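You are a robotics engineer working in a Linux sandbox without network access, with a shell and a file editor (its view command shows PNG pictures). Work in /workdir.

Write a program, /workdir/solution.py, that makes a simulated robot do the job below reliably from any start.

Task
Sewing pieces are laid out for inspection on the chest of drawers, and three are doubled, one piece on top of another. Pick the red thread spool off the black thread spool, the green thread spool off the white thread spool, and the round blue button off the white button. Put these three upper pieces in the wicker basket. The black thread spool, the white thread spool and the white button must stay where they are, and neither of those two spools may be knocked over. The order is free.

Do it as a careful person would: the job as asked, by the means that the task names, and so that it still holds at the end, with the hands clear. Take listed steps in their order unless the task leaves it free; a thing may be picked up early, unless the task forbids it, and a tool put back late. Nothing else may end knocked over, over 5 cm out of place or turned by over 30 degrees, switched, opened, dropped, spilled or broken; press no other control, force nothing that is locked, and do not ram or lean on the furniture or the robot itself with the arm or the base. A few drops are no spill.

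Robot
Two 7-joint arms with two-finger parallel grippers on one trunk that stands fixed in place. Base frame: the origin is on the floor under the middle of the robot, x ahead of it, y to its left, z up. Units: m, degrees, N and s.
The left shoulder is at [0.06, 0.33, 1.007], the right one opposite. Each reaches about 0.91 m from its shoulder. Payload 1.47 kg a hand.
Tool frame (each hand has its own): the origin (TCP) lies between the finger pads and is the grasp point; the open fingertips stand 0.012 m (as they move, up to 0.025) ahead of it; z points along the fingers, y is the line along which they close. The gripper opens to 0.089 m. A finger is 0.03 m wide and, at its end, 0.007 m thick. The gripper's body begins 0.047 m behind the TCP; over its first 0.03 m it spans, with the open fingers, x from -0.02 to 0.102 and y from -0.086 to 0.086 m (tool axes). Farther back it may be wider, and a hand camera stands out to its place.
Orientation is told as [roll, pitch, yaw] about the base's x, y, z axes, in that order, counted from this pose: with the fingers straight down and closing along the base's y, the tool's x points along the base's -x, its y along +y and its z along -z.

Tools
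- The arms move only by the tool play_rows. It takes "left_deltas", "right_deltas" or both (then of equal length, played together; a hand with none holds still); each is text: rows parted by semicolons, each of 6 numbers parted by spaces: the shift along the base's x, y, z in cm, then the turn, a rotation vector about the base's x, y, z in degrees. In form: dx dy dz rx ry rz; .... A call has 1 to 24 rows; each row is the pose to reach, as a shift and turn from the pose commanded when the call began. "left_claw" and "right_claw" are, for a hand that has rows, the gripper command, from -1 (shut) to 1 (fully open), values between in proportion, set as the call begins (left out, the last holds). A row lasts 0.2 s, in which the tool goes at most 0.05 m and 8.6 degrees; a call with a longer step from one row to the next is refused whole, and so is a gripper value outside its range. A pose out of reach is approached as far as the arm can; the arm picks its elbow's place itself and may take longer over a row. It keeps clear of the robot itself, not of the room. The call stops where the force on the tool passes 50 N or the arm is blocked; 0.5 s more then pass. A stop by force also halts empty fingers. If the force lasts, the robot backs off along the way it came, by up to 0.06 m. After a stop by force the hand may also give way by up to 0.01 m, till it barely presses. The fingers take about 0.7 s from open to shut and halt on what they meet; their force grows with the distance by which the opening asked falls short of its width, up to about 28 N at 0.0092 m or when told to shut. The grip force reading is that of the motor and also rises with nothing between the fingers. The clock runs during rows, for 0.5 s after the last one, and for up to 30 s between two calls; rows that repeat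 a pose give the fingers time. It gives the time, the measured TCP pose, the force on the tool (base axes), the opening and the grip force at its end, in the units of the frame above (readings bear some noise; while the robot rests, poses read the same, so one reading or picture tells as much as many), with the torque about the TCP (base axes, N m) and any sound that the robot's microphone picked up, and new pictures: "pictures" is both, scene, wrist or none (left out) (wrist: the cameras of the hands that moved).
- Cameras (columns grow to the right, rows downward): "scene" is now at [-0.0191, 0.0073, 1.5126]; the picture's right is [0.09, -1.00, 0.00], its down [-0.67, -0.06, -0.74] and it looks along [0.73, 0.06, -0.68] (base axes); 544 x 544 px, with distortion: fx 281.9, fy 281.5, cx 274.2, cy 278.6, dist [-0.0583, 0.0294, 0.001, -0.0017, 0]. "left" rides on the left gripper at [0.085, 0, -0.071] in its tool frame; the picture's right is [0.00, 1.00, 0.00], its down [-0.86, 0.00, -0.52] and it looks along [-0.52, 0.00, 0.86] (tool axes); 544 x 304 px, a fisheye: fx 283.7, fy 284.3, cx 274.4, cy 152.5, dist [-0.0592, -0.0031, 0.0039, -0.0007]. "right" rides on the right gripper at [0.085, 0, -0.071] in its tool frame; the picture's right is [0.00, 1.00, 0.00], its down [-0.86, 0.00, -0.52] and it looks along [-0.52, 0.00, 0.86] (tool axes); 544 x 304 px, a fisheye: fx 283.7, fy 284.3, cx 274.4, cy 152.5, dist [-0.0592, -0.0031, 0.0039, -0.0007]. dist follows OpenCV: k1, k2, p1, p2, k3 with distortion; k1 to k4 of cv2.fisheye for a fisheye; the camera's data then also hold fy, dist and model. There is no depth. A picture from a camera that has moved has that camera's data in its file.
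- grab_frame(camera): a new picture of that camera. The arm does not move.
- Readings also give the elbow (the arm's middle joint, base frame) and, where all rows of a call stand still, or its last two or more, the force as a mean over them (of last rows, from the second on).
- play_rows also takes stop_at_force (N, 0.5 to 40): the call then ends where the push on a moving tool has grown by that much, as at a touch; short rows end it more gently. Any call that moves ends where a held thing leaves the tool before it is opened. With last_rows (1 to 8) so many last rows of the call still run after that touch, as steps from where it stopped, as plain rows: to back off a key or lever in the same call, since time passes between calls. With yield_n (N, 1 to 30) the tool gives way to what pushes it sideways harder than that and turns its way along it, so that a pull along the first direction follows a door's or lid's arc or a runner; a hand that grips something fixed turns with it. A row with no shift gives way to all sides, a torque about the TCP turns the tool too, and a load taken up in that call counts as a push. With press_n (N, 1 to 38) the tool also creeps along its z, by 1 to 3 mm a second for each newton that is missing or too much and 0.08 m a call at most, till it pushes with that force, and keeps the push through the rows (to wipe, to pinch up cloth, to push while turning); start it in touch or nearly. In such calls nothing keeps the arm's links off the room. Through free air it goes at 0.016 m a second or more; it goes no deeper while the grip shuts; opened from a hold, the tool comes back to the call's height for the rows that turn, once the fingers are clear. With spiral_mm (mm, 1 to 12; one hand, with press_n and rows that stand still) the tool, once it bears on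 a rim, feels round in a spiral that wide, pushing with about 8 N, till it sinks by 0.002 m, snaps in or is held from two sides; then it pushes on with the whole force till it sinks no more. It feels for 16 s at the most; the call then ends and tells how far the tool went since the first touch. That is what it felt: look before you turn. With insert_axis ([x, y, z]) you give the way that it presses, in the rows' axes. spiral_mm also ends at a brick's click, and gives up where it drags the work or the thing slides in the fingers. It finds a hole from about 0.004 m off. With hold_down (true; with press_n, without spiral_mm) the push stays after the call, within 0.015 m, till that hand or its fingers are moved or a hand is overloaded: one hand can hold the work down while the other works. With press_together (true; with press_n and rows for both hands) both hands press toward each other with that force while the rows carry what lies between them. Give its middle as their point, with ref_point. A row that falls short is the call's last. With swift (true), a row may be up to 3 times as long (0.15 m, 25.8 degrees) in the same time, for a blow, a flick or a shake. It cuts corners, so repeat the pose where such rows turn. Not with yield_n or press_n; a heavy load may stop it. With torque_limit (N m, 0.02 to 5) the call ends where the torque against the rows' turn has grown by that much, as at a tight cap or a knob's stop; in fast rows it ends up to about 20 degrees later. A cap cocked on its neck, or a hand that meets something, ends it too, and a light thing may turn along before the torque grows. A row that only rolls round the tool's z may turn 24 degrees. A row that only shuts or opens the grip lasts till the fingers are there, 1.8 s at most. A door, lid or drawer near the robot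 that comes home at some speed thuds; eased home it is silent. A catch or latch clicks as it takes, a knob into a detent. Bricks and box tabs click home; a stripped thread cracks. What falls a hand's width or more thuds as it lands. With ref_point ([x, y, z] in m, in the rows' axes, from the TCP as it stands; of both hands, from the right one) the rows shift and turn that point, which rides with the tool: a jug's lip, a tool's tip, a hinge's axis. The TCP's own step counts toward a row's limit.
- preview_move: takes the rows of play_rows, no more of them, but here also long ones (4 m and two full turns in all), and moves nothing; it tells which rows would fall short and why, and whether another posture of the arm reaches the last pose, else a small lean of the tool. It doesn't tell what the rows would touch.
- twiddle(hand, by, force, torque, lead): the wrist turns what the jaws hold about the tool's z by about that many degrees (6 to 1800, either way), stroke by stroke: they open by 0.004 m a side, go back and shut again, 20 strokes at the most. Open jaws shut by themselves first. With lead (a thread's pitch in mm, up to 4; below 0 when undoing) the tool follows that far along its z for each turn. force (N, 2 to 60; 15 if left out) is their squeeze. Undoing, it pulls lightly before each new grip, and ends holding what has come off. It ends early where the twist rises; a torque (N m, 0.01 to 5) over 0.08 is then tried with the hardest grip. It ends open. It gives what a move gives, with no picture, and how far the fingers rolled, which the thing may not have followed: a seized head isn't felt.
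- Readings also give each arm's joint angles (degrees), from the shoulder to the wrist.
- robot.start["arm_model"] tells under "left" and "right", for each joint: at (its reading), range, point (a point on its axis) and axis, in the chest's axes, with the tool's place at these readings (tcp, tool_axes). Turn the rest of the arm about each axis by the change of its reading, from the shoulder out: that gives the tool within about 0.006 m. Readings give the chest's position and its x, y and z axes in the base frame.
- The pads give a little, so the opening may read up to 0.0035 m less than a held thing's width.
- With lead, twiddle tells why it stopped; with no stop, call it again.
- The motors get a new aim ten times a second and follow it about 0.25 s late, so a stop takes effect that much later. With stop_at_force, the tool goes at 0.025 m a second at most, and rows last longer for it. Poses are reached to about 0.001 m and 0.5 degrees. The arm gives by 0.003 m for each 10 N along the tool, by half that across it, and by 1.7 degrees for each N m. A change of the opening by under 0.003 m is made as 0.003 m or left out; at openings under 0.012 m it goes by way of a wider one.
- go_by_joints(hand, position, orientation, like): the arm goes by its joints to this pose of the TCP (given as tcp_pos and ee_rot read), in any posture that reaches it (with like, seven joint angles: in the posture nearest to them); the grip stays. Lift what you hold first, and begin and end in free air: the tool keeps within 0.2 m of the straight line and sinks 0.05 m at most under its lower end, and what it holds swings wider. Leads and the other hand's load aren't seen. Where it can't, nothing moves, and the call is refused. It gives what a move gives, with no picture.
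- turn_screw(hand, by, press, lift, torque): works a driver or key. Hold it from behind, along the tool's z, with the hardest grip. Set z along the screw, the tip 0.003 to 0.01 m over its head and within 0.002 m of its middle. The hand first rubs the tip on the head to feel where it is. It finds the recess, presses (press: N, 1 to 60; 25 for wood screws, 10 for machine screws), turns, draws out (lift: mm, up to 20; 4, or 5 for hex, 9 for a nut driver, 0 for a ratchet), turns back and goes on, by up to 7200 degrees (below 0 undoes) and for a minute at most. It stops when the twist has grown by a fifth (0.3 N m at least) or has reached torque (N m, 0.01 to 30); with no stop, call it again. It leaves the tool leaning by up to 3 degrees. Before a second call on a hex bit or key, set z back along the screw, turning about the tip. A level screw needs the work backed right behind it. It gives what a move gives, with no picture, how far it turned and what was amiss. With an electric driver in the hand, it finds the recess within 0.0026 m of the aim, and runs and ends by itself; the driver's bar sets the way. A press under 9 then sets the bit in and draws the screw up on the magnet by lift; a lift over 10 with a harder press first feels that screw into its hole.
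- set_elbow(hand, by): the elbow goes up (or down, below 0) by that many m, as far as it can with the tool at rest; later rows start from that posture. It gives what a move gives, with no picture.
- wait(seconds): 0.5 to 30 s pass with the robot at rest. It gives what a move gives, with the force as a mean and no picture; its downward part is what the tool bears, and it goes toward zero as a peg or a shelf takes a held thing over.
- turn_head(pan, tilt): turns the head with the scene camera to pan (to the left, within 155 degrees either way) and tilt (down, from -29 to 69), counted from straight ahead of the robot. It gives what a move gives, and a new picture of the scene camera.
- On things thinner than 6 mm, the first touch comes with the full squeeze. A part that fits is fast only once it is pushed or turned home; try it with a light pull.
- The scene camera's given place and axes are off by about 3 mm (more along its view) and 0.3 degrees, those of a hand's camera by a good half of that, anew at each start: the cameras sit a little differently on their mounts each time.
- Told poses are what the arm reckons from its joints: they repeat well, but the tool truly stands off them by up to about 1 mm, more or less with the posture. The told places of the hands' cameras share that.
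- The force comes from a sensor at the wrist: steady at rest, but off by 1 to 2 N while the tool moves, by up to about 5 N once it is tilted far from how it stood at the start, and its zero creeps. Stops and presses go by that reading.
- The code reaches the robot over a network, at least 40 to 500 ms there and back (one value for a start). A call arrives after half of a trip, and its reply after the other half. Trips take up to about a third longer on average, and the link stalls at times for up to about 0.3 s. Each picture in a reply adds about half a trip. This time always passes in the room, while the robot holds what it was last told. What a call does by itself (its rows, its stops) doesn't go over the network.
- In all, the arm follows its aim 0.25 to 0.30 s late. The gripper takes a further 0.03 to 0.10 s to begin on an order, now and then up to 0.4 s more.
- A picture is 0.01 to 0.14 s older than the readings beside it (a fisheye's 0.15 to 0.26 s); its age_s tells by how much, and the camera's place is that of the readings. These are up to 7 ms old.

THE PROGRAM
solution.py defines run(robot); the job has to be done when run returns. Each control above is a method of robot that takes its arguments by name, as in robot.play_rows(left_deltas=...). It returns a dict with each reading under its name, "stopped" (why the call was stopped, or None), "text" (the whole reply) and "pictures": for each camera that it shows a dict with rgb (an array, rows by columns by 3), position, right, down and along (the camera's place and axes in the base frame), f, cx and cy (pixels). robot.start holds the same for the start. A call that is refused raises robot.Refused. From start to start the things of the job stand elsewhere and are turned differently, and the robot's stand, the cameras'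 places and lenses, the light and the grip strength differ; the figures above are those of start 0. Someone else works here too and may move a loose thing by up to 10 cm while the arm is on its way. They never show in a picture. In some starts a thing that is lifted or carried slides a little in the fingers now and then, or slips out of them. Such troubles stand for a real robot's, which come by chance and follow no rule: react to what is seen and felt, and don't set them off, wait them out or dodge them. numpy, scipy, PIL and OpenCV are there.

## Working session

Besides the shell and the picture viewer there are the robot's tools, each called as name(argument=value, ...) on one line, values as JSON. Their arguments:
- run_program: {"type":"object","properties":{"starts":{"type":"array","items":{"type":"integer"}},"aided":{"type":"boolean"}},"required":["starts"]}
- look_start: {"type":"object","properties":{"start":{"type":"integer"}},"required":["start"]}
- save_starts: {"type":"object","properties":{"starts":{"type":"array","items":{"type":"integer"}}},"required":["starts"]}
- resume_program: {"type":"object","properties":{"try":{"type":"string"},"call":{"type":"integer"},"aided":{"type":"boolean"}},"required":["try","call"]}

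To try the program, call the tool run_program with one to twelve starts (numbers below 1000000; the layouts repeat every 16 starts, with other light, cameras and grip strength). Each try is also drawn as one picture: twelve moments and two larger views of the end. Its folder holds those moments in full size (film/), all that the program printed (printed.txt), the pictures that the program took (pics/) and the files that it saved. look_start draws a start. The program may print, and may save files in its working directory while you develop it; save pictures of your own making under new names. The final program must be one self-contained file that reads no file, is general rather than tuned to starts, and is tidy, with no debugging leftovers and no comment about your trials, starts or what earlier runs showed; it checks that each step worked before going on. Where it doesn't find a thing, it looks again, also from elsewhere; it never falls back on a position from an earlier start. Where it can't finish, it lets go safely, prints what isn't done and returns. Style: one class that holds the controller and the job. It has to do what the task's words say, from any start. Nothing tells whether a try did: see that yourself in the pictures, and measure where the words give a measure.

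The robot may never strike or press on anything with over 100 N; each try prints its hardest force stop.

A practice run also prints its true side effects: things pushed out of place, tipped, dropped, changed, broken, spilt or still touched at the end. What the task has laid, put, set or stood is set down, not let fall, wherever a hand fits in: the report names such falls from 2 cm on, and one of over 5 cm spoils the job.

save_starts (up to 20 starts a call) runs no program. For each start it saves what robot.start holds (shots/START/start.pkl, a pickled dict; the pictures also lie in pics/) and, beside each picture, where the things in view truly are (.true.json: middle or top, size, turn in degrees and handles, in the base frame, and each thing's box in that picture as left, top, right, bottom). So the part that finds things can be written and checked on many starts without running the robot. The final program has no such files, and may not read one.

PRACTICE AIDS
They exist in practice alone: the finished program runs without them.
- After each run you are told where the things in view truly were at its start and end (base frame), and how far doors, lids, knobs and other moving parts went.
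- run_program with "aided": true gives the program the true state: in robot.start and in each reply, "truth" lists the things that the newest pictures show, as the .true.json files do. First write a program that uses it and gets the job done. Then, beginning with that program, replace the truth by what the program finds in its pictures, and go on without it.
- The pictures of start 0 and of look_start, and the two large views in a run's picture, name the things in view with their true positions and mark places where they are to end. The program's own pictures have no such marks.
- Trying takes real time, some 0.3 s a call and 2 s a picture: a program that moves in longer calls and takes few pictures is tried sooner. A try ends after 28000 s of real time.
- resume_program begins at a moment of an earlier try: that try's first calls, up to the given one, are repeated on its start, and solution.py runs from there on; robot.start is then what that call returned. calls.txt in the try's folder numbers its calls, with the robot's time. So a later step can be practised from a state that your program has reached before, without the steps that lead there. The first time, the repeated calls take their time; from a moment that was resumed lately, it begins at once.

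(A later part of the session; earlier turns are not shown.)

run_program(starts=[32,33,34,36,39,40,42,45], aided=true)

```text
start 32: the program ran to its end; ended at 160 s after 70 calls; force stops 1, the hardest at 66 N; side effects: thread on the floor; picture: runs/018_start32/film.png
truly, at the start (base frame, m): button middle [0.537, -0.15, 0.955], turned 180.0 degrees; peg basket middle [0.641, 0.134, 0.99], turned -94.0 degrees; thread spool middle [0.657, -0.13, 1.014], turned 180.0 degrees; thread spool middle [0.657, -0.23, 1.014], turned 180.0 degrees; thread spool middle [0.657, -0.13, 0.971], turned 180.0 degrees; thread spool middle [0.657, -0.23, 0.971], turned 180.0 degrees; clothes peg middle [0.626, 0.09, 0.963], turned 89.0 degrees; sprung jaw of the clothes peg middle [0.631, 0.169, 0.963], turned to -0.0 degrees (shut 0.0, open 16.0); sprung jaw of the clothes peg middle [0.633, 0.096, 0.963], turned to -0.0 degrees (shut 0.0, open 16.0); clothes peg middle [0.638, 0.174, 0.963], turned -94.0 degrees; clothes peg middle [0.644, 0.091, 0.963], turned 85.0 degrees; sprung jaw of the clothes peg middle [0.651, 0.096, 0.963], turned to -0.0 degrees (shut 0.0, open 16.0); clothes peg middle [0.649, 0.174, 0.963], turned 87.0 degrees; sprung jaw of the clothes peg middle [0.656, 0.179, 0.963], turned to -0.0 degrees (shut 0.0, open 16.0); clothes peg middle [0.661, 0.088, 0.963], turned 89.0 degrees; sprung jaw of the clothes peg middle [0.668, 0.094, 0.963], turned to -0.0 degrees (shut 0.0, open 16.0)
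truly, at the end (base frame, m): button middle [0.649, 0.137, 0.97], turned -97.0 degrees; peg basket middle [0.65, 0.138, 0.99], turned -96.0 degrees; thread spool middle [0.636, 0.096, 0.989], turned -179.0 degrees; thread spool middle [0.292, 0.16, 0.021], turned -133.0 degrees; thread spool middle [0.657, -0.13, 0.971], turned 180.0 degrees; thread spool middle [0.657, -0.23, 0.971], turned -180.0 degrees; button middle [0.537, -0.15, 0.952], turned 180.0 degrees; lint roller middle [0.577, -0.429, 0.976], turned -80.0 degrees; roll of the lint roller middle [0.586, -0.482, 0.976], turned to -0.0 degrees (shut 0.0, open 360.0); broken half button middle [0.559, -0.243, 0.952], turned -150.0 degrees; clothes peg middle [0.597, 0.194, 0.963], turned 85.0 degrees; sprung jaw of the clothes peg middle [0.605, 0.199, 0.963], turned to -0.0 degrees (shut 0.0, open 16.0); clothes peg middle [0.612, 0.189, 0.963], turned 84.0 degrees; sprung jaw of the clothes peg middle [0.62, 0.194, 0.963], turned to -0.0 degrees (shut 0.0, open 16.0); button middle [0.657, -0.322, 0.952], turned -80.0 degrees; button middle [0.662, -0.352, 0.952], turned -130.0 degrees
truly, parts that move: sprung jaw of the clothes peg turns from 0 (shut) to 16 (open) degrees: -0 at the start, -0 to -0 on the way, -0 at the end; sprung jaw of the clothes peg turns from 0 (shut) to 16 (open) degrees: -0 at the start, -0 to -0 on the way, -0 at the end; sprung jaw of the clothes peg turns from 0 (shut) to 16 (open) degrees: -0 at the start, -0 to -0 on the way, -0 at the end; sprung jaw of the clothes peg turns from 0 (shut) to 16 (open) degrees: -0 at the start, -0 to -0 on the way, -0 at the end; sprung jaw of the clothes peg turns from 0 (shut) to 16 (open) degrees: -0 at the start, -0 to -0 on the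 way, -0 at the end; roll of the lint roller turns from 0 (shut) to 360 (open) degrees: -0 at the start, -0 to -0 on the way, -0 at the end; sprung jaw of the clothes peg turns from 0 (shut) to 16 (open) degrees: -0 at the start, -0 to -0 on the way, -0 at the end; sprung jaw of the clothes peg turns from 0 (shut) to 16 (open) degrees: -0 at the start, -0 to -0 on the way, -0 at the end
Setback: forced drop
Setback: stopped in row 6 (right hand): the force on the tool passed its limit at 66 N (the readings are from after the stop); the commanded pose is now the measured one
Setback: stopped in row 4 (left hand): the held thing left the tool; the commanded pose is now the measured one
Not done: the green thread spool is not seen in the basket.

start 33: the program ran to its end; ended at 116 s after 44 calls; force stops 0; side effects: none; picture: runs/018_start33/film.png
truly, at the start (base frame, m): button middle [0.57, -0.052, 0.955], turned 180.0 degrees; peg basket middle [0.761, 0.138, 0.99], turned 81.0 degrees; thread spool middle [0.69, -0.032, 1.014], turned 180.0 degrees; thread spool middle [0.69, -0.132, 1.014], turned 180.0 degrees; thread spool middle [0.69, -0.032, 0.971], turned 180.0 degrees; thread spool middle [0.69, -0.132, 0.971], turned -180.0 degrees; broken half button middle [0.592, -0.145, 0.952], turned -150.0 degrees; lint roller middle [0.577, -0.429, 0.976], turned -80.0 degrees
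truly, at the end (base frame, m): button middle [0.755, 0.047, 0.96], turned -31.0 degrees; peg basket middle [0.761, 0.138, 0.99], turned 81.0 degrees; thread spool middle [0.76, 0.163, 0.989], turned -89.0 degrees; thread spool middle [0.715, 0.102, 0.989], turned -163.0 degrees; thread spool middle [0.69, -0.032, 0.971], turned 180.0 degrees; thread spool middle [0.69, -0.132, 0.971], turned 180.0 degrees; button middle [0.57, -0.052, 0.952], turned -180.0 degrees; lint roller middle [0.577, -0.429, 0.976], turned -80.0 degrees; roll of the lint roller middle [0.586, -0.482, 0.976], turned to -0.0 degrees (shut 0.0, open 360.0); broken half button middle [0.592, -0.145, 0.952], turned -150.0 degrees; button middle [0.695, -0.254, 0.952], turned -130.0 degrees; button middle [0.69, -0.224, 0.952], turned -80.0 degrees; sprung jaw of the clothes peg middle [0.714, 0.199, 0.963], turned to -0.0 degrees (shut 0.0, open 16.0); sprung jaw of the clothes peg middle [0.721, 0.18, 0.963], turned to -0.0 degrees (shut 0.0, open 16.0); clothes peg middle [0.729, 0.184, 0.963], turned -99.0 degrees; thread spool middle [0.79, -0.475, 1.431], turned -60.0 degrees
truly, parts that move: roll of the lint roller turns from 0 (shut) to 360 (open) degrees: -0 at the start, -0 to -0 on the way, -0 at the end; sprung jaw of the clothes peg turns from 0 (shut) to 16 (open) degrees: -0 at the start, -0 to -0 on the way, -0 at the end; sprung jaw of the clothes peg turns from 0 (shut) to 16 (open) degrees: -0 at the start, -0 to -0 on the way, -0 at the end; sprung jaw of the clothes peg turns from 0 (shut) to 16 (open) degrees: -0 at the start, -0 to -0 on the way, -0 at the end; sprung jaw of the clothes peg turns from 0 (shut) to 16 (open) degrees: -0 at the start, -0 to -0 on the way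, -0 at the end; sprung jaw of the clothes peg turns from 0 (shut) to 16 (open) degrees: -0 at the start, -0 to -0 on the way, -0 at the end; sprung jaw of the clothes peg turns from 0 (shut) to 16 (open) degrees: -0 at the start, -0 to -0 on the way, -0 at the end; top chest drawer slides from 0 (shut) to 343 (open) mm: 0 at the start, 0 to 0 on the way, 0 at the end
Setback: forced drop
Done: all three upper pieces are in the basket.

start 34: the program ran to its end; ended at 118 s after 43 calls; force stops 0; side effects: none; picture: runs/018_start34/film.png
truly, at the start (base frame, m): button middle [0.57, -0.013, 0.955], turned 180.0 degrees; peg basket middle [0.657, 0.157, 0.99], turned 169.0 degrees; thread spool middle [0.69, 0.007, 1.014], turned 180.0 degrees; thread spool middle [0.69, -0.093, 1.014], turned 180.0 degrees; thread spool middle [0.69, 0.007, 0.971], turned 180.0 degrees; thread spool middle [0.69, -0.093, 0.971], turned -180.0 degrees; broken half button middle [0.592, -0.106, 0.952], turned -150.0 degrees; lint roller middle [0.577, -0.379, 0.976], turned -80.0 degrees; sprung jaw of the clothes peg middle [0.614, 0.135, 0.963], turned to -0.0 degrees (shut 0.0, open 16.0); sprung jaw of the clothes peg middle [0.615, 0.118, 0.963], turned to -0.0 degrees (shut 0.0, open 16.0); clothes peg middle [0.609, 0.143, 0.963], turned -8.0 degrees; clothes peg middle [0.61, 0.126, 0.963], turned -11.0 degrees; sprung jaw of the clothes peg middle [0.619, 0.152, 0.963], turned to -0.0 degrees (shut 0.0, open 16.0); clothes peg middle [0.617, 0.205, 0.963], turned 170.0 degrees; clothes peg middle [0.614, 0.16, 0.963], turned -12.0 degrees
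truly, at the end (base frame, m): button middle [0.626, 0.042, 0.952], turned 143.0 degrees; peg basket middle [0.657, 0.157, 0.99], turned 169.0 degrees; thread spool middle [0.69, 0.15, 0.989], turned -92.0 degrees; thread spool middle [0.602, 0.173, 0.989], turned -163.0 degrees; thread spool middle [0.69, 0.007, 0.971], turned 180.0 degrees; thread spool middle [0.69, -0.093, 0.971], turned -180.0 degrees; button middle [0.57, -0.013, 0.952], turned -180.0 degrees; lint roller middle [0.577, -0.379, 0.976], turned -80.0 degrees; roll of the lint roller middle [0.586, -0.432, 0.976], turned to -0.0 degrees (shut 0.0, open 360.0); sprung jaw of the clothes peg middle [0.62, 0.229, 0.963], turned to -0.0 degrees (shut 0.0, open 16.0); clothes peg middle [0.624, 0.221, 0.963], turned 168.0 degrees; sprung jaw of the clothes peg middle [0.612, 0.212, 0.963], turned to -0.0 degrees (shut 0.0, open 16.0); clothes peg middle [0.617, 0.205, 0.963], turned 170.0 degrees; clothes peg middle [0.618, 0.194, 0.963], turned -12.0 degrees; sprung jaw of the clothes peg middle [0.623, 0.186, 0.963], turned to -0.0 degrees (shut 0.0, open 16.0); clothes peg middle [0.616, 0.177, 0.963], turned -8.0 degrees
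truly, parts that move: sprung jaw of the clothes peg turns from 0 (shut) to 16 (open) degrees: -0 at the start, -0 to -0 on the way, -0 at the end; sprung jaw of the clothes peg turns from 0 (shut) to 16 (open) degrees: -0 at the start, -0 to -0 on the way, -0 at the end; sprung jaw of the clothes peg turns from 0 (shut) to 16 (open) degrees: -0 at the start, -0 to -0 on the way, -0 at the end; roll of the lint roller turns from 0 (shut) to 360 (open) degrees: -0 at the start, -0 to -0 on the way, -0 at the end; sprung jaw of the clothes peg turns from 0 (shut) to 16 (open) degrees: -0 at the start, -0 to -0 on the way, -0 at the end; sprung jaw of the clothes peg turns from 0 (shut) to 16 (open) degrees: -0 at the start, -0 to -0 on the way, -0 at the end; sprung jaw of the clothes peg turns from 0 (shut) to 16 (open) degrees: -0 at the start, -0 to -0 on the way, -0 at the end; sprung jaw of the clothes peg turns from 0 (shut) to 16 (open) degrees: -0 at the start, -0 to -0 on the way, -0 at the end
Setback: forced drop
Setback: no hand can bring the blue button to the basket
Setback: no hand can bring the blue button to the basket
Setback: no hand can bring the blue button to the basket
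Setback: no hand can bring the blue button to the basket
Setback: no hand can bring the blue button to the basket
Not done: the blue button is not seen in the basket.

start 36: the program ran to its end; ended at 125 s after 53 calls; force stops 0; side effects: none; picture: runs/018_start36/film.png
truly, at the start (base frame, m): button middle [0.611, -0.1, 0.955], turned 180.0 degrees; peg basket middle [0.583, 0.148, 0.99], turned -94.0 degrees; thread spool middle [0.731, -0.08, 1.014], turned 180.0 degrees; thread spool middle [0.731, -0.18, 1.014], turned 180.0 degrees; thread spool middle [0.731, -0.08, 0.971], turned 180.0 degrees; thread spool middle [0.731, -0.18, 0.971], turned 180.0 degrees; lint roller middle [0.577, -0.379, 0.976], turned -80.0 degrees; broken half button middle [0.633, -0.193, 0.952], turned -150.0 degrees; clothes peg middle [0.551, 0.105, 0.963], turned 85.0 degrees; sprung jaw of the clothes peg middle [0.559, 0.11, 0.963], turned to -0.0 degrees (shut 0.0, open 16.0); clothes peg middle [0.568, 0.104, 0.963], turned 89.0 degrees; sprung jaw of the clothes peg middle [0.575, 0.11, 0.963], turned to -0.0 degrees (shut 0.0, open 16.0); clothes peg middle [0.585, 0.105, 0.963], turned 85.0 degrees; sprung jaw of the clothes peg middle [0.593, 0.11, 0.963], turned to -0.0 degrees (shut 0.0, open 16.0); clothes peg middle [0.603, 0.102, 0.963], turned 89.0 degrees; roll of the lint roller middle [0.586, -0.432, 0.976], turned to -0.0 degrees (shut 0.0, open 360.0)
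truly, at the end (base frame, m): button middle [0.581, 0.148, 0.97], turned -71.0 degrees; peg basket middle [0.583, 0.148, 0.99], turned -94.0 degrees; thread spool middle [0.575, 0.105, 0.989], turned -173.0 degrees; thread spool middle [0.584, 0.193, 0.989], turned -175.0 degrees; thread spool middle [0.731, -0.08, 0.971], turned 180.0 degrees; thread spool middle [0.731, -0.18, 0.971], turned 180.0 degrees; button middle [0.615, -0.101, 0.952], turned 176.0 degrees; lint roller middle [0.577, -0.379, 0.976], turned -80.0 degrees; roll of the lint roller middle [0.586, -0.432, 0.976], turned to -0.0 degrees (shut 0.0, open 360.0); clothes peg middle [0.523, 0.199, 0.963], turned 87.0 degrees; sprung jaw of the clothes peg middle [0.53, 0.204, 0.963], turned to -0.0 degrees (shut 0.0, open 16.0); clothes peg middle [0.54, 0.196, 0.963], turned 88.0 degrees; sprung jaw of the clothes peg middle [0.547, 0.202, 0.963], turned to -0.0 degrees (shut 0.0, open 16.0); sprung jaw of the clothes peg middle [0.556, 0.185, 0.963], turned to -0.0 degrees (shut 0.0, open 16.0); clothes peg middle [0.563, 0.19, 0.963], turned -91.0 degrees; sprung jaw of the clothes peg middle [0.573, 0.183, 0.963], turned to -0.0 degrees (shut 0.0, open 16.0)
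truly, parts that move: sprung jaw of the clothes peg turns from 0 (shut) to 16 (open) degrees: -0 at the start, -0 to -0 on the way, -0 at the end; sprung jaw of the clothes peg turns from 0 (shut) to 16 (open) degrees: -0 at the start, -0 to -0 on the way, -0 at the end; sprung jaw of the clothes peg turns from 0 (shut) to 16 (open) degrees: -0 at the start, -0 to -0 on the way, -0 at the end; roll of the lint roller turns from 0 (shut) to 360 (open) degrees: -0 at the start, -0 to -0 on the way, -0 at the end; sprung jaw of the clothes peg turns from 0 (shut) to 16 (open) degrees: -0 at the start, -0 to -0 on the way, -0 at the end; sprung jaw of the clothes peg turns from 0 (shut) to 16 (open) degrees: -0 at the start, -0 to -0 on the way, -0 at the end; sprung jaw of the clothes peg turns from 0 (shut) to 16 (open) degrees: -0 at the start, -0 to -0 on the way, -0 at the end; sprung jaw of the clothes peg turns from 0 (shut) to 16 (open) degrees: -0 at the start, -0 to -0 on the way, -0 at the end
Setback: forced drop
Done: all three upper pieces are in the basket.

start 39: the program ran to its end; ended at 209 s after 69 calls; force stops 0; side effects: none; picture: runs/018_start39/film.png
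truly, at the start (base frame, m): button middle [0.57, 0.03, 0.955], turned 180.0 degrees; peg basket middle [0.65, 0.22, 0.99], turned 180.0 degrees; thread spool middle [0.69, 0.05, 1.014], turned 180.0 degrees; thread spool middle [0.69, -0.05, 1.014], turned 180.0 degrees; thread spool middle [0.69, 0.05, 0.971], turned 180.0 degrees; thread spool middle [0.69, -0.05, 0.971], turned 180.0 degrees; broken half button middle [0.592, -0.063, 0.952], turned -150.0 degrees; lint roller middle [0.577, -0.379, 0.976], turned -80.0 degrees; button middle [0.69, -0.142, 0.952], turned -80.0 degrees; button middle [0.695, -0.172, 0.952], turned -130.0 degrees; sprung jaw of the clothes peg middle [0.616, 0.173, 0.963], turned to -0.0 degrees (shut 0.0, open 16.0); clothes peg middle [0.61, 0.18, 0.963], turned 0.0 degrees
truly, at the end (base frame, m): button middle [0.649, 0.222, 0.967], turned -66.0 degrees; peg basket middle [0.654, 0.221, 0.99], turned -179.0 degrees; thread spool middle [0.685, 0.221, 0.989], turned -173.0 degrees; thread spool middle [0.599, 0.221, 0.982], turned -85.0 degrees; thread spool middle [0.69, 0.05, 0.971], turned 180.0 degrees; thread spool middle [0.69, -0.05, 0.971], turned 180.0 degrees; button middle [0.57, 0.03, 0.952], turned 180.0 degrees; lint roller middle [0.577, -0.379, 0.976], turned -80.0 degrees; roll of the lint roller middle [0.586, -0.432, 0.976], turned to -0.0 degrees (shut 0.0, open 360.0); sprung jaw of the clothes peg middle [0.603, 0.284, 0.963], turned to -0.0 degrees (shut 0.0, open 16.0); sprung jaw of the clothes peg middle [0.599, 0.266, 0.963], turned to -0.0 degrees (shut 0.0, open 16.0); clothes peg middle [0.609, 0.277, 0.963], turned 179.0 degrees; clothes peg middle [0.605, 0.259, 0.963], turned -178.0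 degrees; clothes peg middle [0.608, 0.249, 0.963], turned -1.0 degrees; sprung jaw of the clothes peg middle [0.614, 0.242, 0.963], turned to -0.0 degrees (shut 0.0, open 16.0); clothes peg middle [0.609, 0.232, 0.963], turned 3.0 degrees
truly, parts that move: sprung jaw of the clothes peg turns from 0 (shut) to 16 (open) degrees: -0 at the start, -0 to -0 on the way, -0 at the end; roll of the lint roller turns from 0 (shut) to 360 (open) degrees: -0 at the start, -0 to -0 on the way, -0 at the end; sprung jaw of the clothes peg turns from 0 (shut) to 16 (open) degrees: -0 at the start, -0 to -0 on the way, -0 at the end; sprung jaw of the clothes peg turns from 0 (shut) to 16 (open) degrees: -0 at the start, -0 to -0 on the way, -0 at the end; sprung jaw of the clothes peg turns from 0 (shut) to 16 (open) degrees: -0 at the start, -0 to -0 on the way, -0 at the end; sprung jaw of the clothes peg turns from 0 (shut) to 16 (open) degrees: -0 at the start, -0 to -0 on the way, -0 at the end; sprung jaw of the clothes peg turns from 0 (shut) to 16 (open) degrees: -0 at the start, -0 to -0 on the way, -0 at the end; sprung jaw of the clothes peg turns from 0 (shut) to 16 (open) degrees: -0 at the start, -0 to -0 on the way, -0 at the end
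Setback: forced drop
Setback: the fingers did not close on the blue button
Setback: the blue button slipped out of the fingers
Setback: stopped in row 6 (left hand): the held thing left the tool; the commanded pose is now the measured one
Setback: no hand can bring the green thread spool to the basket
Setback: no hand can bring the green thread spool to the basket
Done: all three upper pieces are in the basket.

start 40: the program ran to its end; ended at 161 s after 60 calls; force stops 0; side effects: none; picture: runs/018_start40/film.png
truly, at the start (base frame, m): button middle [0.57, -0.023, 0.955], turned 180.0 degrees; peg basket middle [0.589, 0.168, 0.99], turned 178.0 degrees; thread spool middle [0.69, -0.003, 1.014], turned 180.0 degrees; thread spool middle [0.69, -0.103, 1.014], turned 180.0 degrees; thread spool middle [0.69, -0.003, 0.971], turned 180.0 degrees; thread spool middle [0.69, -0.103, 0.971], turned 180.0 degrees; clothes peg middle [0.541, 0.106, 0.963], turned 179.0 degrees; clothes peg middle [0.542, 0.209, 0.963], turned 179.0 degrees; sprung jaw of the clothes peg middle [0.55, 0.14, 0.963], turned to -0.0 degrees (shut 0.0, open 16.0); clothes peg middle [0.544, 0.146, 0.963], turned 1.0 degrees; sprung jaw of the clothes peg middle [0.536, 0.215, 0.963], turned to -0.0 degrees (shut 0.0, open 16.0); sprung jaw of the clothes peg middle [0.553, 0.122, 0.963], turned to -0.0 degrees (shut 0.0, open 16.0); clothes peg middle [0.548, 0.129, 0.963], turned -2.0 degrees; sprung jaw of the clothes peg middle [0.552, 0.157, 0.963], turned to -0.0 degrees (shut 0.0, open 16.0); clothes peg middle [0.547, 0.164, 0.963], turned -3.0 degrees; sprung jaw of the clothes peg middle [0.551, 0.174, 0.963], turned to -0.0 degrees (shut 0.0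, open 16.0)
truly, at the end (base frame, m): button middle [0.586, 0.174, 0.97], turned -135.0 degrees; peg basket middle [0.589, 0.168, 0.99], turned 178.0 degrees; thread spool middle [0.636, 0.171, 0.989], turned -135.0 degrees; thread spool middle [0.525, 0.174, 0.982], turned 171.0 degrees; thread spool middle [0.69, -0.003, 0.971], turned 180.0 degrees; thread spool middle [0.69, -0.103, 0.971], turned -180.0 degrees; button middle [0.57, -0.023, 0.952], turned 180.0 degrees; lint roller middle [0.577, -0.379, 0.976], turned -80.0 degrees; roll of the lint roller middle [0.586, -0.432, 0.976], turned to -0.0 degrees (shut 0.0, open 360.0); sprung jaw of the clothes peg middle [0.541, 0.233, 0.963], turned to -0.0 degrees (shut 0.0, open 16.0); clothes peg middle [0.547, 0.226, 0.963], turned 177.0 degrees; sprung jaw of the clothes peg middle [0.536, 0.215, 0.963], turned to -0.0 degrees (shut 0.0, open 16.0); clothes peg middle [0.542, 0.209, 0.963], turned 179.0 degrees; clothes peg middle [0.545, 0.198, 0.963], turned -3.0 degrees; sprung jaw of the clothes peg middle [0.551, 0.191, 0.963], turned to -0.0 degrees (shut 0.0, open 16.0); clothes peg middle [0.545, 0.181, 0.963], turned 1.0 degrees
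truly, parts that move: sprung jaw of the clothes peg turns from 0 (shut) to 16 (open) degrees: -0 at the start, -0 to -0 on the way, -0 at the end; sprung jaw of the clothes peg turns from 0 (shut) to 16 (open) degrees: -0 at the start, -0 to -0 on the way, -0 at the end; sprung jaw of the clothes peg turns from 0 (shut) to 16 (open) degrees: -0 at the start, -0 to -0 on the way, -0 at the end; sprung jaw of the clothes peg turns from 0 (shut) to 16 (open) degrees: -0 at the start, -0 to -0 on the way, -0 at the end; sprung jaw of the clothes peg turns from 0 (shut) to 16 (open) degrees: -0 at the start, -0 to -0 on the way, -0 at the end; sprung jaw of the clothes peg turns from 0 (shut) to 16 (open) degrees: -0 at the start, -0 to -0 on the way, -0 at the end; sprung jaw of the clothes peg turns from 0 (shut) to 16 (open) degrees: -0 at the start, -0 to -0 on the way, -0 at the end; roll of the lint roller turns from 0 (shut) to 360 (open) degrees: -0 at the start, -0 to -0 on the way, -0 at the end
Setback: forced drop
Setback: stopped in row 6 (left hand): the held thing left the tool; the commanded pose is now the measured one
Done: all three upper pieces are in the basket.

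start 42: the program ran to its end; ended at 100 s after 42 calls; force stops 0; side effects: none; picture: runs/018_start42/film.png
truly, at the start (base frame, m): button middle [0.57, -0.005, 0.955], turned 180.0 degrees; peg basket middle [0.656, 0.166, 0.99], turned 14.0 degrees; thread spool middle [0.69, 0.015, 1.014], turned 180.0 degrees; thread spool middle [0.69, -0.085, 1.014], turned 180.0 degrees; thread spool middle [0.69, 0.015, 0.971], turned 180.0 degrees; thread spool middle [0.69, -0.085, 0.971], turned -180.0 degrees; sprung jaw of the clothes peg middle [0.592, 0.198, 0.963], turned to -0.0 degrees (shut 0.0, open 16.0); clothes peg middle [0.6, 0.193, 0.963], turned -166.0 degrees; sprung jaw of the clothes peg middle [0.599, 0.183, 0.963], turned to -0.0 degrees (shut 0.0, open 16.0); clothes peg middle [0.607, 0.177, 0.963], turned -168.0 degrees; sprung jaw of the clothes peg middle [0.597, 0.217, 0.963], turned to -0.0 degrees (shut 0.0, open 16.0); clothes peg middle [0.604, 0.212, 0.963], turned -164.0 degrees; sprung jaw of the clothes peg middle [0.608, 0.167, 0.963], turned to -0.0 degrees (shut 0.0, open 16.0); clothes peg middle [0.616, 0.162, 0.963], turned -166.0 degrees; sprung jaw of the clothes peg middle [0.615, 0.116, 0.963], turned to -0.0 degrees (shut 0.0, open 16.0); clothes peg middle [0.623, 0.111, 0.963], turned -164.0 degrees
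truly, at the end (base frame, m): button middle [0.575, 0.096, 0.96], turned 64.0 degrees; peg basket middle [0.656, 0.166, 0.99], turned 14.0 degrees; thread spool middle [0.679, 0.178, 0.989], turned -169.0 degrees; thread spool middle [0.708, 0.182, 0.989], turned -144.0 degrees; thread spool middle [0.69, 0.015, 0.971], turned -180.0 degrees; thread spool middle [0.69, -0.085, 0.971], turned 180.0 degrees; button middle [0.571, -0.005, 0.952], turned -180.0 degrees; lint roller middle [0.577, -0.429, 0.976], turned -80.0 degrees; roll of the lint roller middle [0.586, -0.482, 0.976], turned to -0.0 degrees (shut 0.0, open 360.0); sprung jaw of the clothes peg middle [0.597, 0.217, 0.963], turned to -0.0 degrees (shut 0.0, open 16.0); clothes peg middle [0.604, 0.212, 0.963], turned -164.0 degrees; sprung jaw of the clothes peg middle [0.592, 0.198, 0.963], turned to -0.0 degrees (shut 0.0, open 16.0); clothes peg middle [0.6, 0.193, 0.963], turned -166.0 degrees; sprung jaw of the clothes peg middle [0.599, 0.183, 0.963], turned to -0.0 degrees (shut 0.0, open 16.0); clothes peg middle [0.607, 0.177, 0.963], turned -168.0 degrees; sprung jaw of the clothes peg middle [0.608, 0.167, 0.963], turned to -0.0 degrees (shut 0.0, open 16.0)
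truly, parts that move: sprung jaw of the clothes peg turns from 0 (shut) to 16 (open) degrees: -0 at the start, -0 to -0 on the way, -0 at the end; sprung jaw of the clothes peg turns from 0 (shut) to 16 (open) degrees: -0 at the start, -0 to -0 on the way, -0 at the end; sprung jaw of the clothes peg turns from 0 (shut) to 16 (open) degrees: -0 at the start, -0 to -0 on the way, -0 at the end; sprung jaw of the clothes peg turns from 0 (shut) to 16 (open) degrees: -0 at the start, -0 to -0 on the way, -0 at the end; sprung jaw of the clothes peg turns from 0 (shut) to 16 (open) degrees: -0 at the start, -0 to -0 on the way, -0 at the end; roll of the lint roller turns from 0 (shut) to 360 (open) degrees: -0 at the start, -0 to -0 on the way, -0 at the end; sprung jaw of the clothes peg turns from 0 (shut) to 16 (open) degrees: -0 at the start, -0 to -0 on the way, -0 at the end; sprung jaw of the clothes peg turns from 0 (shut) to 16 (open) degrees: -0 at the start, -0 to -0 on the way, -0 at the end
Setback: forced drop
Done: all three upper pieces are in the basket.

start 45: the program ran to its end; ended at 91 s after 40 calls; force stops 0; side effects: none; picture: runs/018_start45/film.png
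truly, at the start (base frame, m): button middle [0.57, 0.004, 0.955], turned 180.0 degrees; peg basket middle [0.65, 0.194, 0.99], turned 180.0 degrees; thread spool middle [0.69, 0.024, 1.014], turned 180.0 degrees; thread spool middle [0.69, -0.076, 1.014], turned 180.0 degrees; thread spool middle [0.69, 0.024, 0.971], turned 180.0 degrees; thread spool middle [0.69, -0.076, 0.971], turned 180.0 degrees; broken half button middle [0.592, -0.089, 0.952], turned -150.0 degrees
truly, at the end (base frame, m): button middle [0.58, 0.216, 0.97], turned -33.0 degrees; peg basket middle [0.65, 0.194, 0.99], turned 180.0 degrees; thread spool middle [0.682, 0.196, 0.989], turned -152.0 degrees; thread spool middle [0.616, 0.195, 0.989], turned -149.0 degrees; thread spool middle [0.69, 0.024, 0.971], turned 180.0 degrees; thread spool middle [0.69, -0.076, 0.971], turned 180.0 degrees; button middle [0.57, 0.004, 0.952], turned -180.0 degrees; lint roller middle [0.577, -0.379, 0.976], turned -80.0 degrees; roll of the lint roller middle [0.586, -0.432, 0.976], turned to -0.0 degrees (shut 0.0, open 360.0); clothes peg middle [0.606, 0.25, 0.963], turned 179.0 degrees; sprung jaw of the clothes peg middle [0.596, 0.24, 0.963], turned to -0.0 degrees (shut 0.0, open 16.0); clothes peg middle [0.602, 0.233, 0.963], turned -179.0 degrees; clothes peg middle [0.605, 0.223, 0.963], turned -1.0 degrees; sprung jaw of the clothes peg middle [0.611, 0.216, 0.963], turned to -0.0 degrees (shut 0.0, open 16.0); clothes peg middle [0.606, 0.206, 0.963], turned 2.0 degrees; sprung jaw of the clothes peg middle [0.612, 0.199, 0.963], turned to -0.0 degrees (shut 0.0, open 16.0)
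truly, parts that move: roll of the lint roller turns from 0 (shut) to 360 (open) degrees: -0 at the start, -0 to -0 on the way, -0 at the end; sprung jaw of the clothes peg turns from 0 (shut) to 16 (open) degrees: -0 at the start, -0 to -0 on the way, -0 at the end; sprung jaw of the clothes peg turns from 0 (shut) to 16 (open) degrees: -0 at the start, -0 to -0 on the way, -0 at the end; sprung jaw of the clothes peg turns from 0 (shut) to 16 (open) degrees: -0 at the start, -0 to -0 on the way, -0 at the end; sprung jaw of the clothes peg turns from 0 (shut) to 16 (open) degrees: -0 at the start, -0 to -0 on the way, -0 at the end; sprung jaw of the clothes peg turns from 0 (shut) to 16 (open) degrees: -0 at the start, -0 to -0 on the way, -0 at the end; sprung jaw of the clothes peg turns from 0 (shut) to 16 (open) degrees: -0 at the start, -0 to -0 on the way, -0 at the end; sprung jaw of the clothes peg turns from 0 (shut) to 16 (open) degrees: -0 at the start, -0 to -0 on the way, -0 at the end
Setback: forced drop
Done: all three upper pieces are in the basket.
```

```bash
cd /workdir/dev; for s in 32 39 40; do echo "== $s"; grep -v "basket \[\|^        call" ../runs/018_start$s/debug.txt | sed 's/array//g; s/  */ /g' | cut -c1-175; done
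```

```text
== 32
survey 8.2 [ 0.639 0.133 86.461] {'blue': ([ 0.5353, -0.1505, 0.9561]), 'red': ([ 0.6549, -0.1309, 1.0089]), 'green': ([ 0.6537, -0.2316, 1.0087])} set()
 left 0.65 [ 0.534 -0.149 0.979 -45.304 4. ]
 right 10.35 [ 0.535 -0.151 0.979 35.694 2. ]
pick blue left [ 0.534 -0.149 0.979 -45.304 4. ] True None
 aim 13.2 [ 0.5383 -0.149 0.9552] 0.72
touch -0.0005
gripped 0.0217 [-0.3, 0.2, 0.2] [ 0.0002 0.0002 -0.0001 -0.103 0.2 ]
FORCED DROP of carry 0 at [0.586, -0.0063, 1.0878]
 STOP call 11 forced drop None
Setback: forced drop
survey 32.0 [ 0.64 0.134 86.975] {'blue': ([ 0.5873, -0.0129, 0.9557]), 'red': ([ 0.655 , -0.1307, 1.0085]), 'green': ([ 0.6539, -0.2316, 1.0083])} set()
 left inf [ 0.587 -0.016 0.975 -93.027 2. ]
 right 41.84 [ 0.587 -0.013 0.979 76.025 20. ]
pick blue right [ 0.587 -0.013 0.979 76.025 20. ] False None
 aim 36.5 [ 0.5888 -0.0104 0.9518] 0.57
 STOP call 14 stopped in row 6 (right hand): the force on the tool passed its limit at 66 N (the readings are from after the stop); the commanded pose is now the measured one 
Setback: stopped in row 6 (right hand): the force on the tool passed its limit at 66 N (the readings are from after the stop); the commanded pose is now the measured one
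survey 43.1 [ 0.65 0.138 84.989] {'blue': ([ 0.587 , -0.0131, 0.9557]), 'red': ([ 0.6553, -0.1311, 1.0089]), 'green': ([ 0.6538, -0.2314, 1.0091])} set()
 left 22.44 [ 0.587 -0.016 0.975 -93.05 2. ]
 right 46.02 [ 0.587 -0.013 0.979 76.027 20. ]
pick blue left [ 0.587 -0.016 0.975 -93.05 2. ] False None
 aim 47.9 [ 0.5925 -0.0111 0.9518] 0.89
touch -0.0006
gripped 0.0217 [0.3, -0.3, 1.7] [-0.0006 -0.0004 0.0007 -0.3499 0.4 ]
gripped 0.0217 [0.4, -0.2, 2.8] [ 0.0004 -0.0002 0.0005 0.1501 -0.3 ]
gripped 0.0217 [-0.5, -0.3, 3.7] [-0.0004 0.0001 0.0005 0.1501 0.1 ]
gripped 0.0217 [0.5, -0.2, 4.2] [ 0.0007 0.0004 0.0005 -0.3499 0. ]
gripped 0.0217 [-1.2, 0.0, 5.4] [-0.001 0.0002 0.0006 0.1501 0.2 ]
gripped 0.0217 [-1.0, 0.5, 6.1] [ 0. -0.0001 0.0004 0.2501 -0.4 ]
drop [ 0.65 0.138 0.995 -18.008 10. ] [ 0.65 0.138 84.989]
set down -0.0
survey 90.8 [ 0.648 0.137 84.61 ] {'blue': ([0.6489, 0.1388, 0.968 ]), 'red': ([ 0.6575, -0.1306, 1.0049]), 'green': ([ 0.6542, -0.2315, 1.0075])} {'blue'}
 left 3.09 [ 0.658 -0.131 1.031 -37.619 35. ]
 right 11.45 [ 0.658 -0.131 1.031 3.456 35. ]
pick red left [ 0.658 -0.131 1.031 -37.619 35. ] True None
 aim 96.0 [ 0.6585 -0.1281 1.0145] 0.83
 aim 98.1 [ 0.6585 -0.1291 1.0145] 0.65
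gripped 0.0272 [-0.3, -0.1, -0.1] [-0.0002 0.0006 0.0004 -0.0513 0.0011]
drop [ 0.648 0.09 1.008 -37.103 20. ] [ 0.648 0.137 84.61 ]
set down 0.0003
survey 120.0 [ 0.65 0.138 84.755] {'blue': ([0.6506, 0.1374, 0.968 ]), 'red': ([0.6331, 0.102 , 0.986 ]), 'green': ([ 0.6542, -0.2315, 1.0083])} {'blue', 'red'}
 left 5.0 [ 0.654 -0.231 1.031 -43.367 40. ]
 right 12.8 [ 0.654 -0.231 1.031 9.422 35. ]
pick green left [ 0.654 -0.231 1.031 -43.367 40. ] True None
 aim 125.2 [ 0.6582 -0.2285 1.0145] 0.92
 aim 127.3 [ 0.6577 -0.229 1.0145] 0.56
gripped 0.0272 [-0.2, -0.2, 0.7] [0.0001 0.0005 0.0001 0.1386 0.0003]
 via [ 0.611 -0.11 1.088 -28.765 36.25 ]
 STOP call 59 stopped in row 4 (left hand): the held thing left the tool; the commanded pose is now the measured one None
Setback: stopped in row 4 (left hand): the held thing left the tool; the commanded pose is now the measured one
survey 159.7 [ 0.649 0.138 84.672] {'blue': ([0.6497, 0.1389, 0.968 ]), 'red': ([0.6319, 0.1035, 0.986 ])} {'blue', 'red'}
Not done: the green thread spool is not seen in the basket.
== 39
survey 9.5 [ 0.651 0.222 -0.369] {'blue': ([0.5717, 0.031 , 0.9573]), 'red': ([0.6918, 0.0516, 1.0094]), 'green': ([ 0.6913, -0.0487, 1.0088])} set()
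 left 9.16 [ 0.571 0.031 0.979 -30.293 2. ]
 right 20.25 [ 0.571 0.031 0.979 35.199 2. ]
pick blue left [ 0.571 0.031 0.979 -30.293 2. ] True None
 aim 15.3 [0.5712 0.0325 0.9552] 0.74
touch 0.0002
gripped 0.0216 [0.3, 0.1, -0.2] [-0.0008 0.0005 0.0003 -0.0184 0.1001]
FORCED DROP of carry 0 at [0.5975, 0.0807, 1.0883]
 STOP call 11 forced drop None
Setback: forced drop
survey 38.3 [ 0.653 0.223 -0.187] {'blue': ([0.6064, 0.0773, 0.955 ]), 'red': ([0.6921, 0.0521, 1.0093]), 'green': ([ 0.692 , -0.0483, 1.0086])} set()
 left 21.76 [ 0.607 0.075 0.975 -69.812 2. ]
 right 38.66 [ 0.609 0.08 0.977 51.7 12. ]
pick blue left [ 0.607 0.075 0.975 -69.812 2. ] False None
 aim 44.4 [0.6084 0.0798 0.9518] 0.87
touch 0.0003
gripped 0.0092 [0.4, 0.1, 0.8] [ 0.0002 0.0001 0.0005 -0.088 0.1 ]
Setback: the fingers did not close on the blue button
survey 62.5 [0.652 0.221 0.893] {'blue': ([0.5157, 0.0856, 0.9532]), 'red': ([0.6919, 0.0521, 1.009 ]), 'green': ([ 0.692 , -0.0482, 1.0081])} set()
 left 23.02 [ 0.519 0.087 0.977 16.801 12. ]
 right 36.77 [ 0.517 0.086 0.978 12.355 16. ]
pick blue left [ 0.519 0.087 0.977 16.801 12. ] False None
 aim 68.6 [0.5152 0.0866 0.9518] 0.55
touch 0.0001
gripped 0.0221 [0.2, -0.2, 0.8] [-0.0002 0.0007 0.0002 -0.322 0.2 ]
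drop [ 0.655 0.218 0.996 -40.458 10. ] [0.652 0.221 0.893]
 STOP call 29 stopped in row 18 (left hand): the held thing left the tool; the commanded pose is now the measured one None
set down 0.0123
Setback: the blue button slipped out of the fingers
survey 97.6 [0.652 0.221 0.821] {'blue': ([0.6462, 0.2241, 0.968 ]), 'red': ([0.6913, 0.0516, 1.0095]), 'green': ([ 0.6908, -0.0485, 1.0089])} {'blue'}
 left 5.93 [ 0.691 0.052 1.031 -8.791 35. ]
 right 16.52 [ 0.691 0.052 1.031 46.151 35. ]
pick red left [ 0.691 0.052 1.031 -8.791 35. ] True None
 aim 103.0 [0.6903 0.0521 1.0145] 0.85
 aim 105.9 [0.6903 0.0526 1.0145] 0.71
gripped 0.0273 [0.0, 0.2, -0.6] [-0.0005 -0.0001 0. -0.4241 0.0003]
drop [ 0.703 0.22 1.008 -9.679 15. ] [0.652 0.221 0.821]
set down -0.0004
survey 133.2 [0.653 0.22 0.076] {'blue': ([0.6461, 0.2238, 0.968 ]), 'red': ([0.6768, 0.2262, 0.986 ]), 'green': ([ 0.691 , -0.0479, 1.0078])} {'blue', 'red'}
 left 6.46 [ 0.691 -0.048 1.031 -30.913 35. ]
 right inf [ 0.691 -0.048 1.031 24.08 35. ]
pick green left [ 0.691 -0.048 1.031 -30.913 35. ] True None
 aim 138.6 [ 0.691 -0.0474 1.0145] 0.84
 aim 141.5 [ 0.6905 -0.0474 1.0145] 0.61
gripped 0.0273 [-0.2, 0.2, -0.7] [-0.0002 0.0005 0.0007 0.0983 0.1003]
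 STOP call 50 stopped in row 6 (left hand): the held thing left the tool; the commanded pose is now the measured one thud
Setback: stopped in row 6 (left hand): the held thing left the tool; the commanded pose is now the measured one
survey 155.9 [ 0.65 0.22 -1.002] {'red': ([0.6764, 0.2259, 0.986 ]), 'green': ([0.5216, 0.1211, 0.9692])} {'blue', 'red'}
 left inf [ 0.522 0.121 0.988 -84.341 15. ]
 right inf [ 0.522 0.121 0.988 -15.66 15. ]
Setback: no hand can bring the green thread spool to the basket
survey 159.3 [ 0.649 0.222 -0.626] {'red': ([0.6768, 0.2257, 0.986 ]), 'green': ([0.5216, 0.121 , 0.9691])} {'blue', 'red'}
 left inf [ 0.522 0.121 0.988 -84.361 15. ]
 right inf [ 0.522 0.121 0.988 -15.673 15. ]
Setback: no hand can bring the green thread spool to the basket
survey 162.8 [ 0.649 0.222 -0.575] {'blue': ([0.6465, 0.2238, 0.968 ]), 'red': ([0.6771, 0.2259, 0.986 ]), 'green': ([0.5219, 0.1212, 0.969 ])} {'blue', 'red'}
 left inf [ 0.522 0.121 0.988 -84.318 15. ]
 right 35.69 [ 0.522 0.121 0.988 29.324 20. ]
pick green right [ 0.522 0.121 0.988 29.324 20. ] False None
 lying area 800
 lying [0.5167 0.121 0.964 ] 170.7
 left 15.38 [ 0.501 0.124 0.98 -9.261 45. ]
 right inf [ 0.514 0.101 0.978 80.739 55. ]
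pick green left [ 0.501 0.124 0.98 -9.261 45. ] False 170.73900836364328
 lying area 722
 lying [0.5195 0.1231 0.964 ] 173.7
 lying area 727
 lying [0.5185 0.1229 0.964 ] 174.2
gripped 0.0275 [-0.2, 0.2, -1.0] [ 0.0004 0.0001 -0. 0.0069 -0.1994]
drop [ 0.598 0.222 1.013 3.77 15. ] [ 0.649 0.222 -0.575]
set down 0.0001
survey 208.4 [0.654 0.221 0.723] {'blue': ([0.6497, 0.2236, 0.968 ]), 'red': ([0.6792, 0.226 , 0.986 ]), 'green': ([0.5975, 0.2223, 0.986 ])} {'blue', 'red', 'green'}
Done: all three upper pieces are in the basket.
== 40
survey 8.8 [ 0.587 0.174 -0.84 ] {'blue': ([ 0.571 , -0.0176, 0.9543]), 'red': ([0.6906, 0.0033, 1.008 ]), 'green': ([ 0.6913, -0.0975, 1.0063])} set()
 left 7.95 [ 0.57 -0.017 0.979 -34.219 2. ]
 right 10.27 [ 0.569 -0.02 0.979 46.425 8. ]
pick blue left [ 0.57 -0.017 0.979 -34.219 2. ] True None
 aim 14.5 [ 0.5735 -0.0221 0.9552] 0.69
touch 0.0001
gripped 0.022 [0.0, 0.2, 0.6] [ 0.0007 -0.0002 0.0002 0.0096 -0.3 ]
FORCED DROP of carry 0 at [0.5753, 0.0335, 1.0881]
 STOP call 11 forced drop None
Setback: forced drop
survey 36.0 [ 0.586 0.173 -1.013] {'blue': ([0.5759, 0.0586, 0.9509]), 'red': ([0.6909, 0.0032, 1.0079]), 'green': ([ 0.6914, -0.0976, 1.0061])} set()
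 left 21.73 [ 0.576 0.051 0.976 -87.752 4. ]
 right 37.22 [ 0.576 0.058 0.979 81.968 20. ]
pick blue left [ 0.576 0.051 0.976 -87.752 4. ] False None
 aim 41.7 [0.5794 0.0521 0.9518] 0.88
touch 0.0001
gripped 0.022 [0.4, 0.3, 1.0] [ 0.0002 0.0001 0.0002 -0.3549 0. ]
drop [ 0.59 0.17 0.996 -46.581 10. ] [ 0.586 0.173 -1.013]
set down -0.0001
survey 71.6 [ 0.587 0.173 -0.908] {'blue': ([0.5883, 0.1751, 0.968 ]), 'red': ([0.6904, 0.0035, 1.0084]), 'green': ([ 0.6908, -0.0976, 1.0066])} {'blue'}
 left 5.49 [ 0.69 0.003 1.031 -42.382 35. ]
 right 9.86 [ 0.69 0.003 1.031 12.865 35. ]
pick red left [ 0.69 0.003 1.031 -42.382 35. ] True None
 aim 76.7 [ 0.6929 -0.0025 1.0145] 0.97
 aim 79.1 [ 0.6929 -0.0035 1.0145] 0.61
gripped 0.0273 [0.5, 0.1, -0.2] [-0.0004 -0.0007 0.0004 0.2244 0.1001]
drop [ 0.652 0.172 1.008 -0.038 15. ] [ 0.587 0.173 -0.908]
set down 0.0038
survey 102.5 [ 0.587 0.173 -1.009] {'blue': ([0.5913, 0.1753, 0.968 ]), 'red': ([0.6242, 0.1763, 0.986 ]), 'green': ([ 0.6918, -0.0968, 1.0045])} {'blue', 'red'}
 left 6.65 [ 0.692 -0.097 1.031 -34.038 35. ]
 right 9.63 [ 0.692 -0.097 1.031 20.247 35. ]
pick green left [ 0.692 -0.097 1.031 -34.038 35. ] True None
 aim 107.6 [ 0.6928 -0.1023 1.0145] 0.87
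 aim 110.0 [ 0.6933 -0.1033 1.0145] 0.52
gripped 0.0273 [0.4, -0.1, 0.0] [ 0.0002 0.0001 -0.0002 0.1951 0.1001]
 STOP call 44 stopped in row 6 (left hand): the held thing left the tool; the commanded pose is now the measured one thud
Setback: stopped in row 6 (left hand): the held thing left the tool; the commanded pose is now the measured one
survey 122.3 [ 0.587 0.173 -1.033] {'blue': ([0.5906, 0.1745, 0.968 ]), 'red': ([0.6245, 0.1762, 0.986 ]), 'green': ([0.5466, 0.0036, 0.9659])} {'blue', 'red'}
 left 17.7 [ 0.547 0.004 0.988 -48.844 15. ]
 right 21.96 [ 0.547 0.004 0.988 4.417 35. ]
pick green left [ 0.547 0.004 0.988 -48.844 15. ] False None
 lying area 779
 lying [ 0.5449 -0. 0.964 ] 175.8
 left 21.61 [ 0.545 0.004 0.979 -94.199 15. ]
 right 24.73 [ 0.541 0. 0.98 -4.199 15. ]
pick green left [ 0.545 0.004 0.979 -94.199 15. ] False 175.80109853260143
 lying area 796
 lying [ 0.5453 -0.0017 0.964 ] 180.0
 lying area 783
 lying [ 0.5455 -0.0024 0.964 ] -169.9
gripped 0.0455 [0.2, 0.0, 0.9] [0.0001 0.0006 0.0005 0.056 0.1 ]
drop [ 0.524 0.174 0.997 -3.494 10. ] [ 0.587 0.173 -1.033]
set down 0.0004
survey 160.2 [ 0.586 0.173 -0.993] {'blue': ([0.5911, 0.1748, 0.968 ]), 'red': ([0.6245, 0.1762, 0.986 ]), 'green': ([0.528 , 0.1754, 0.986 ])} {'blue', 'red', 'green'}
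Done: all three upper pieces are in the basket.
```

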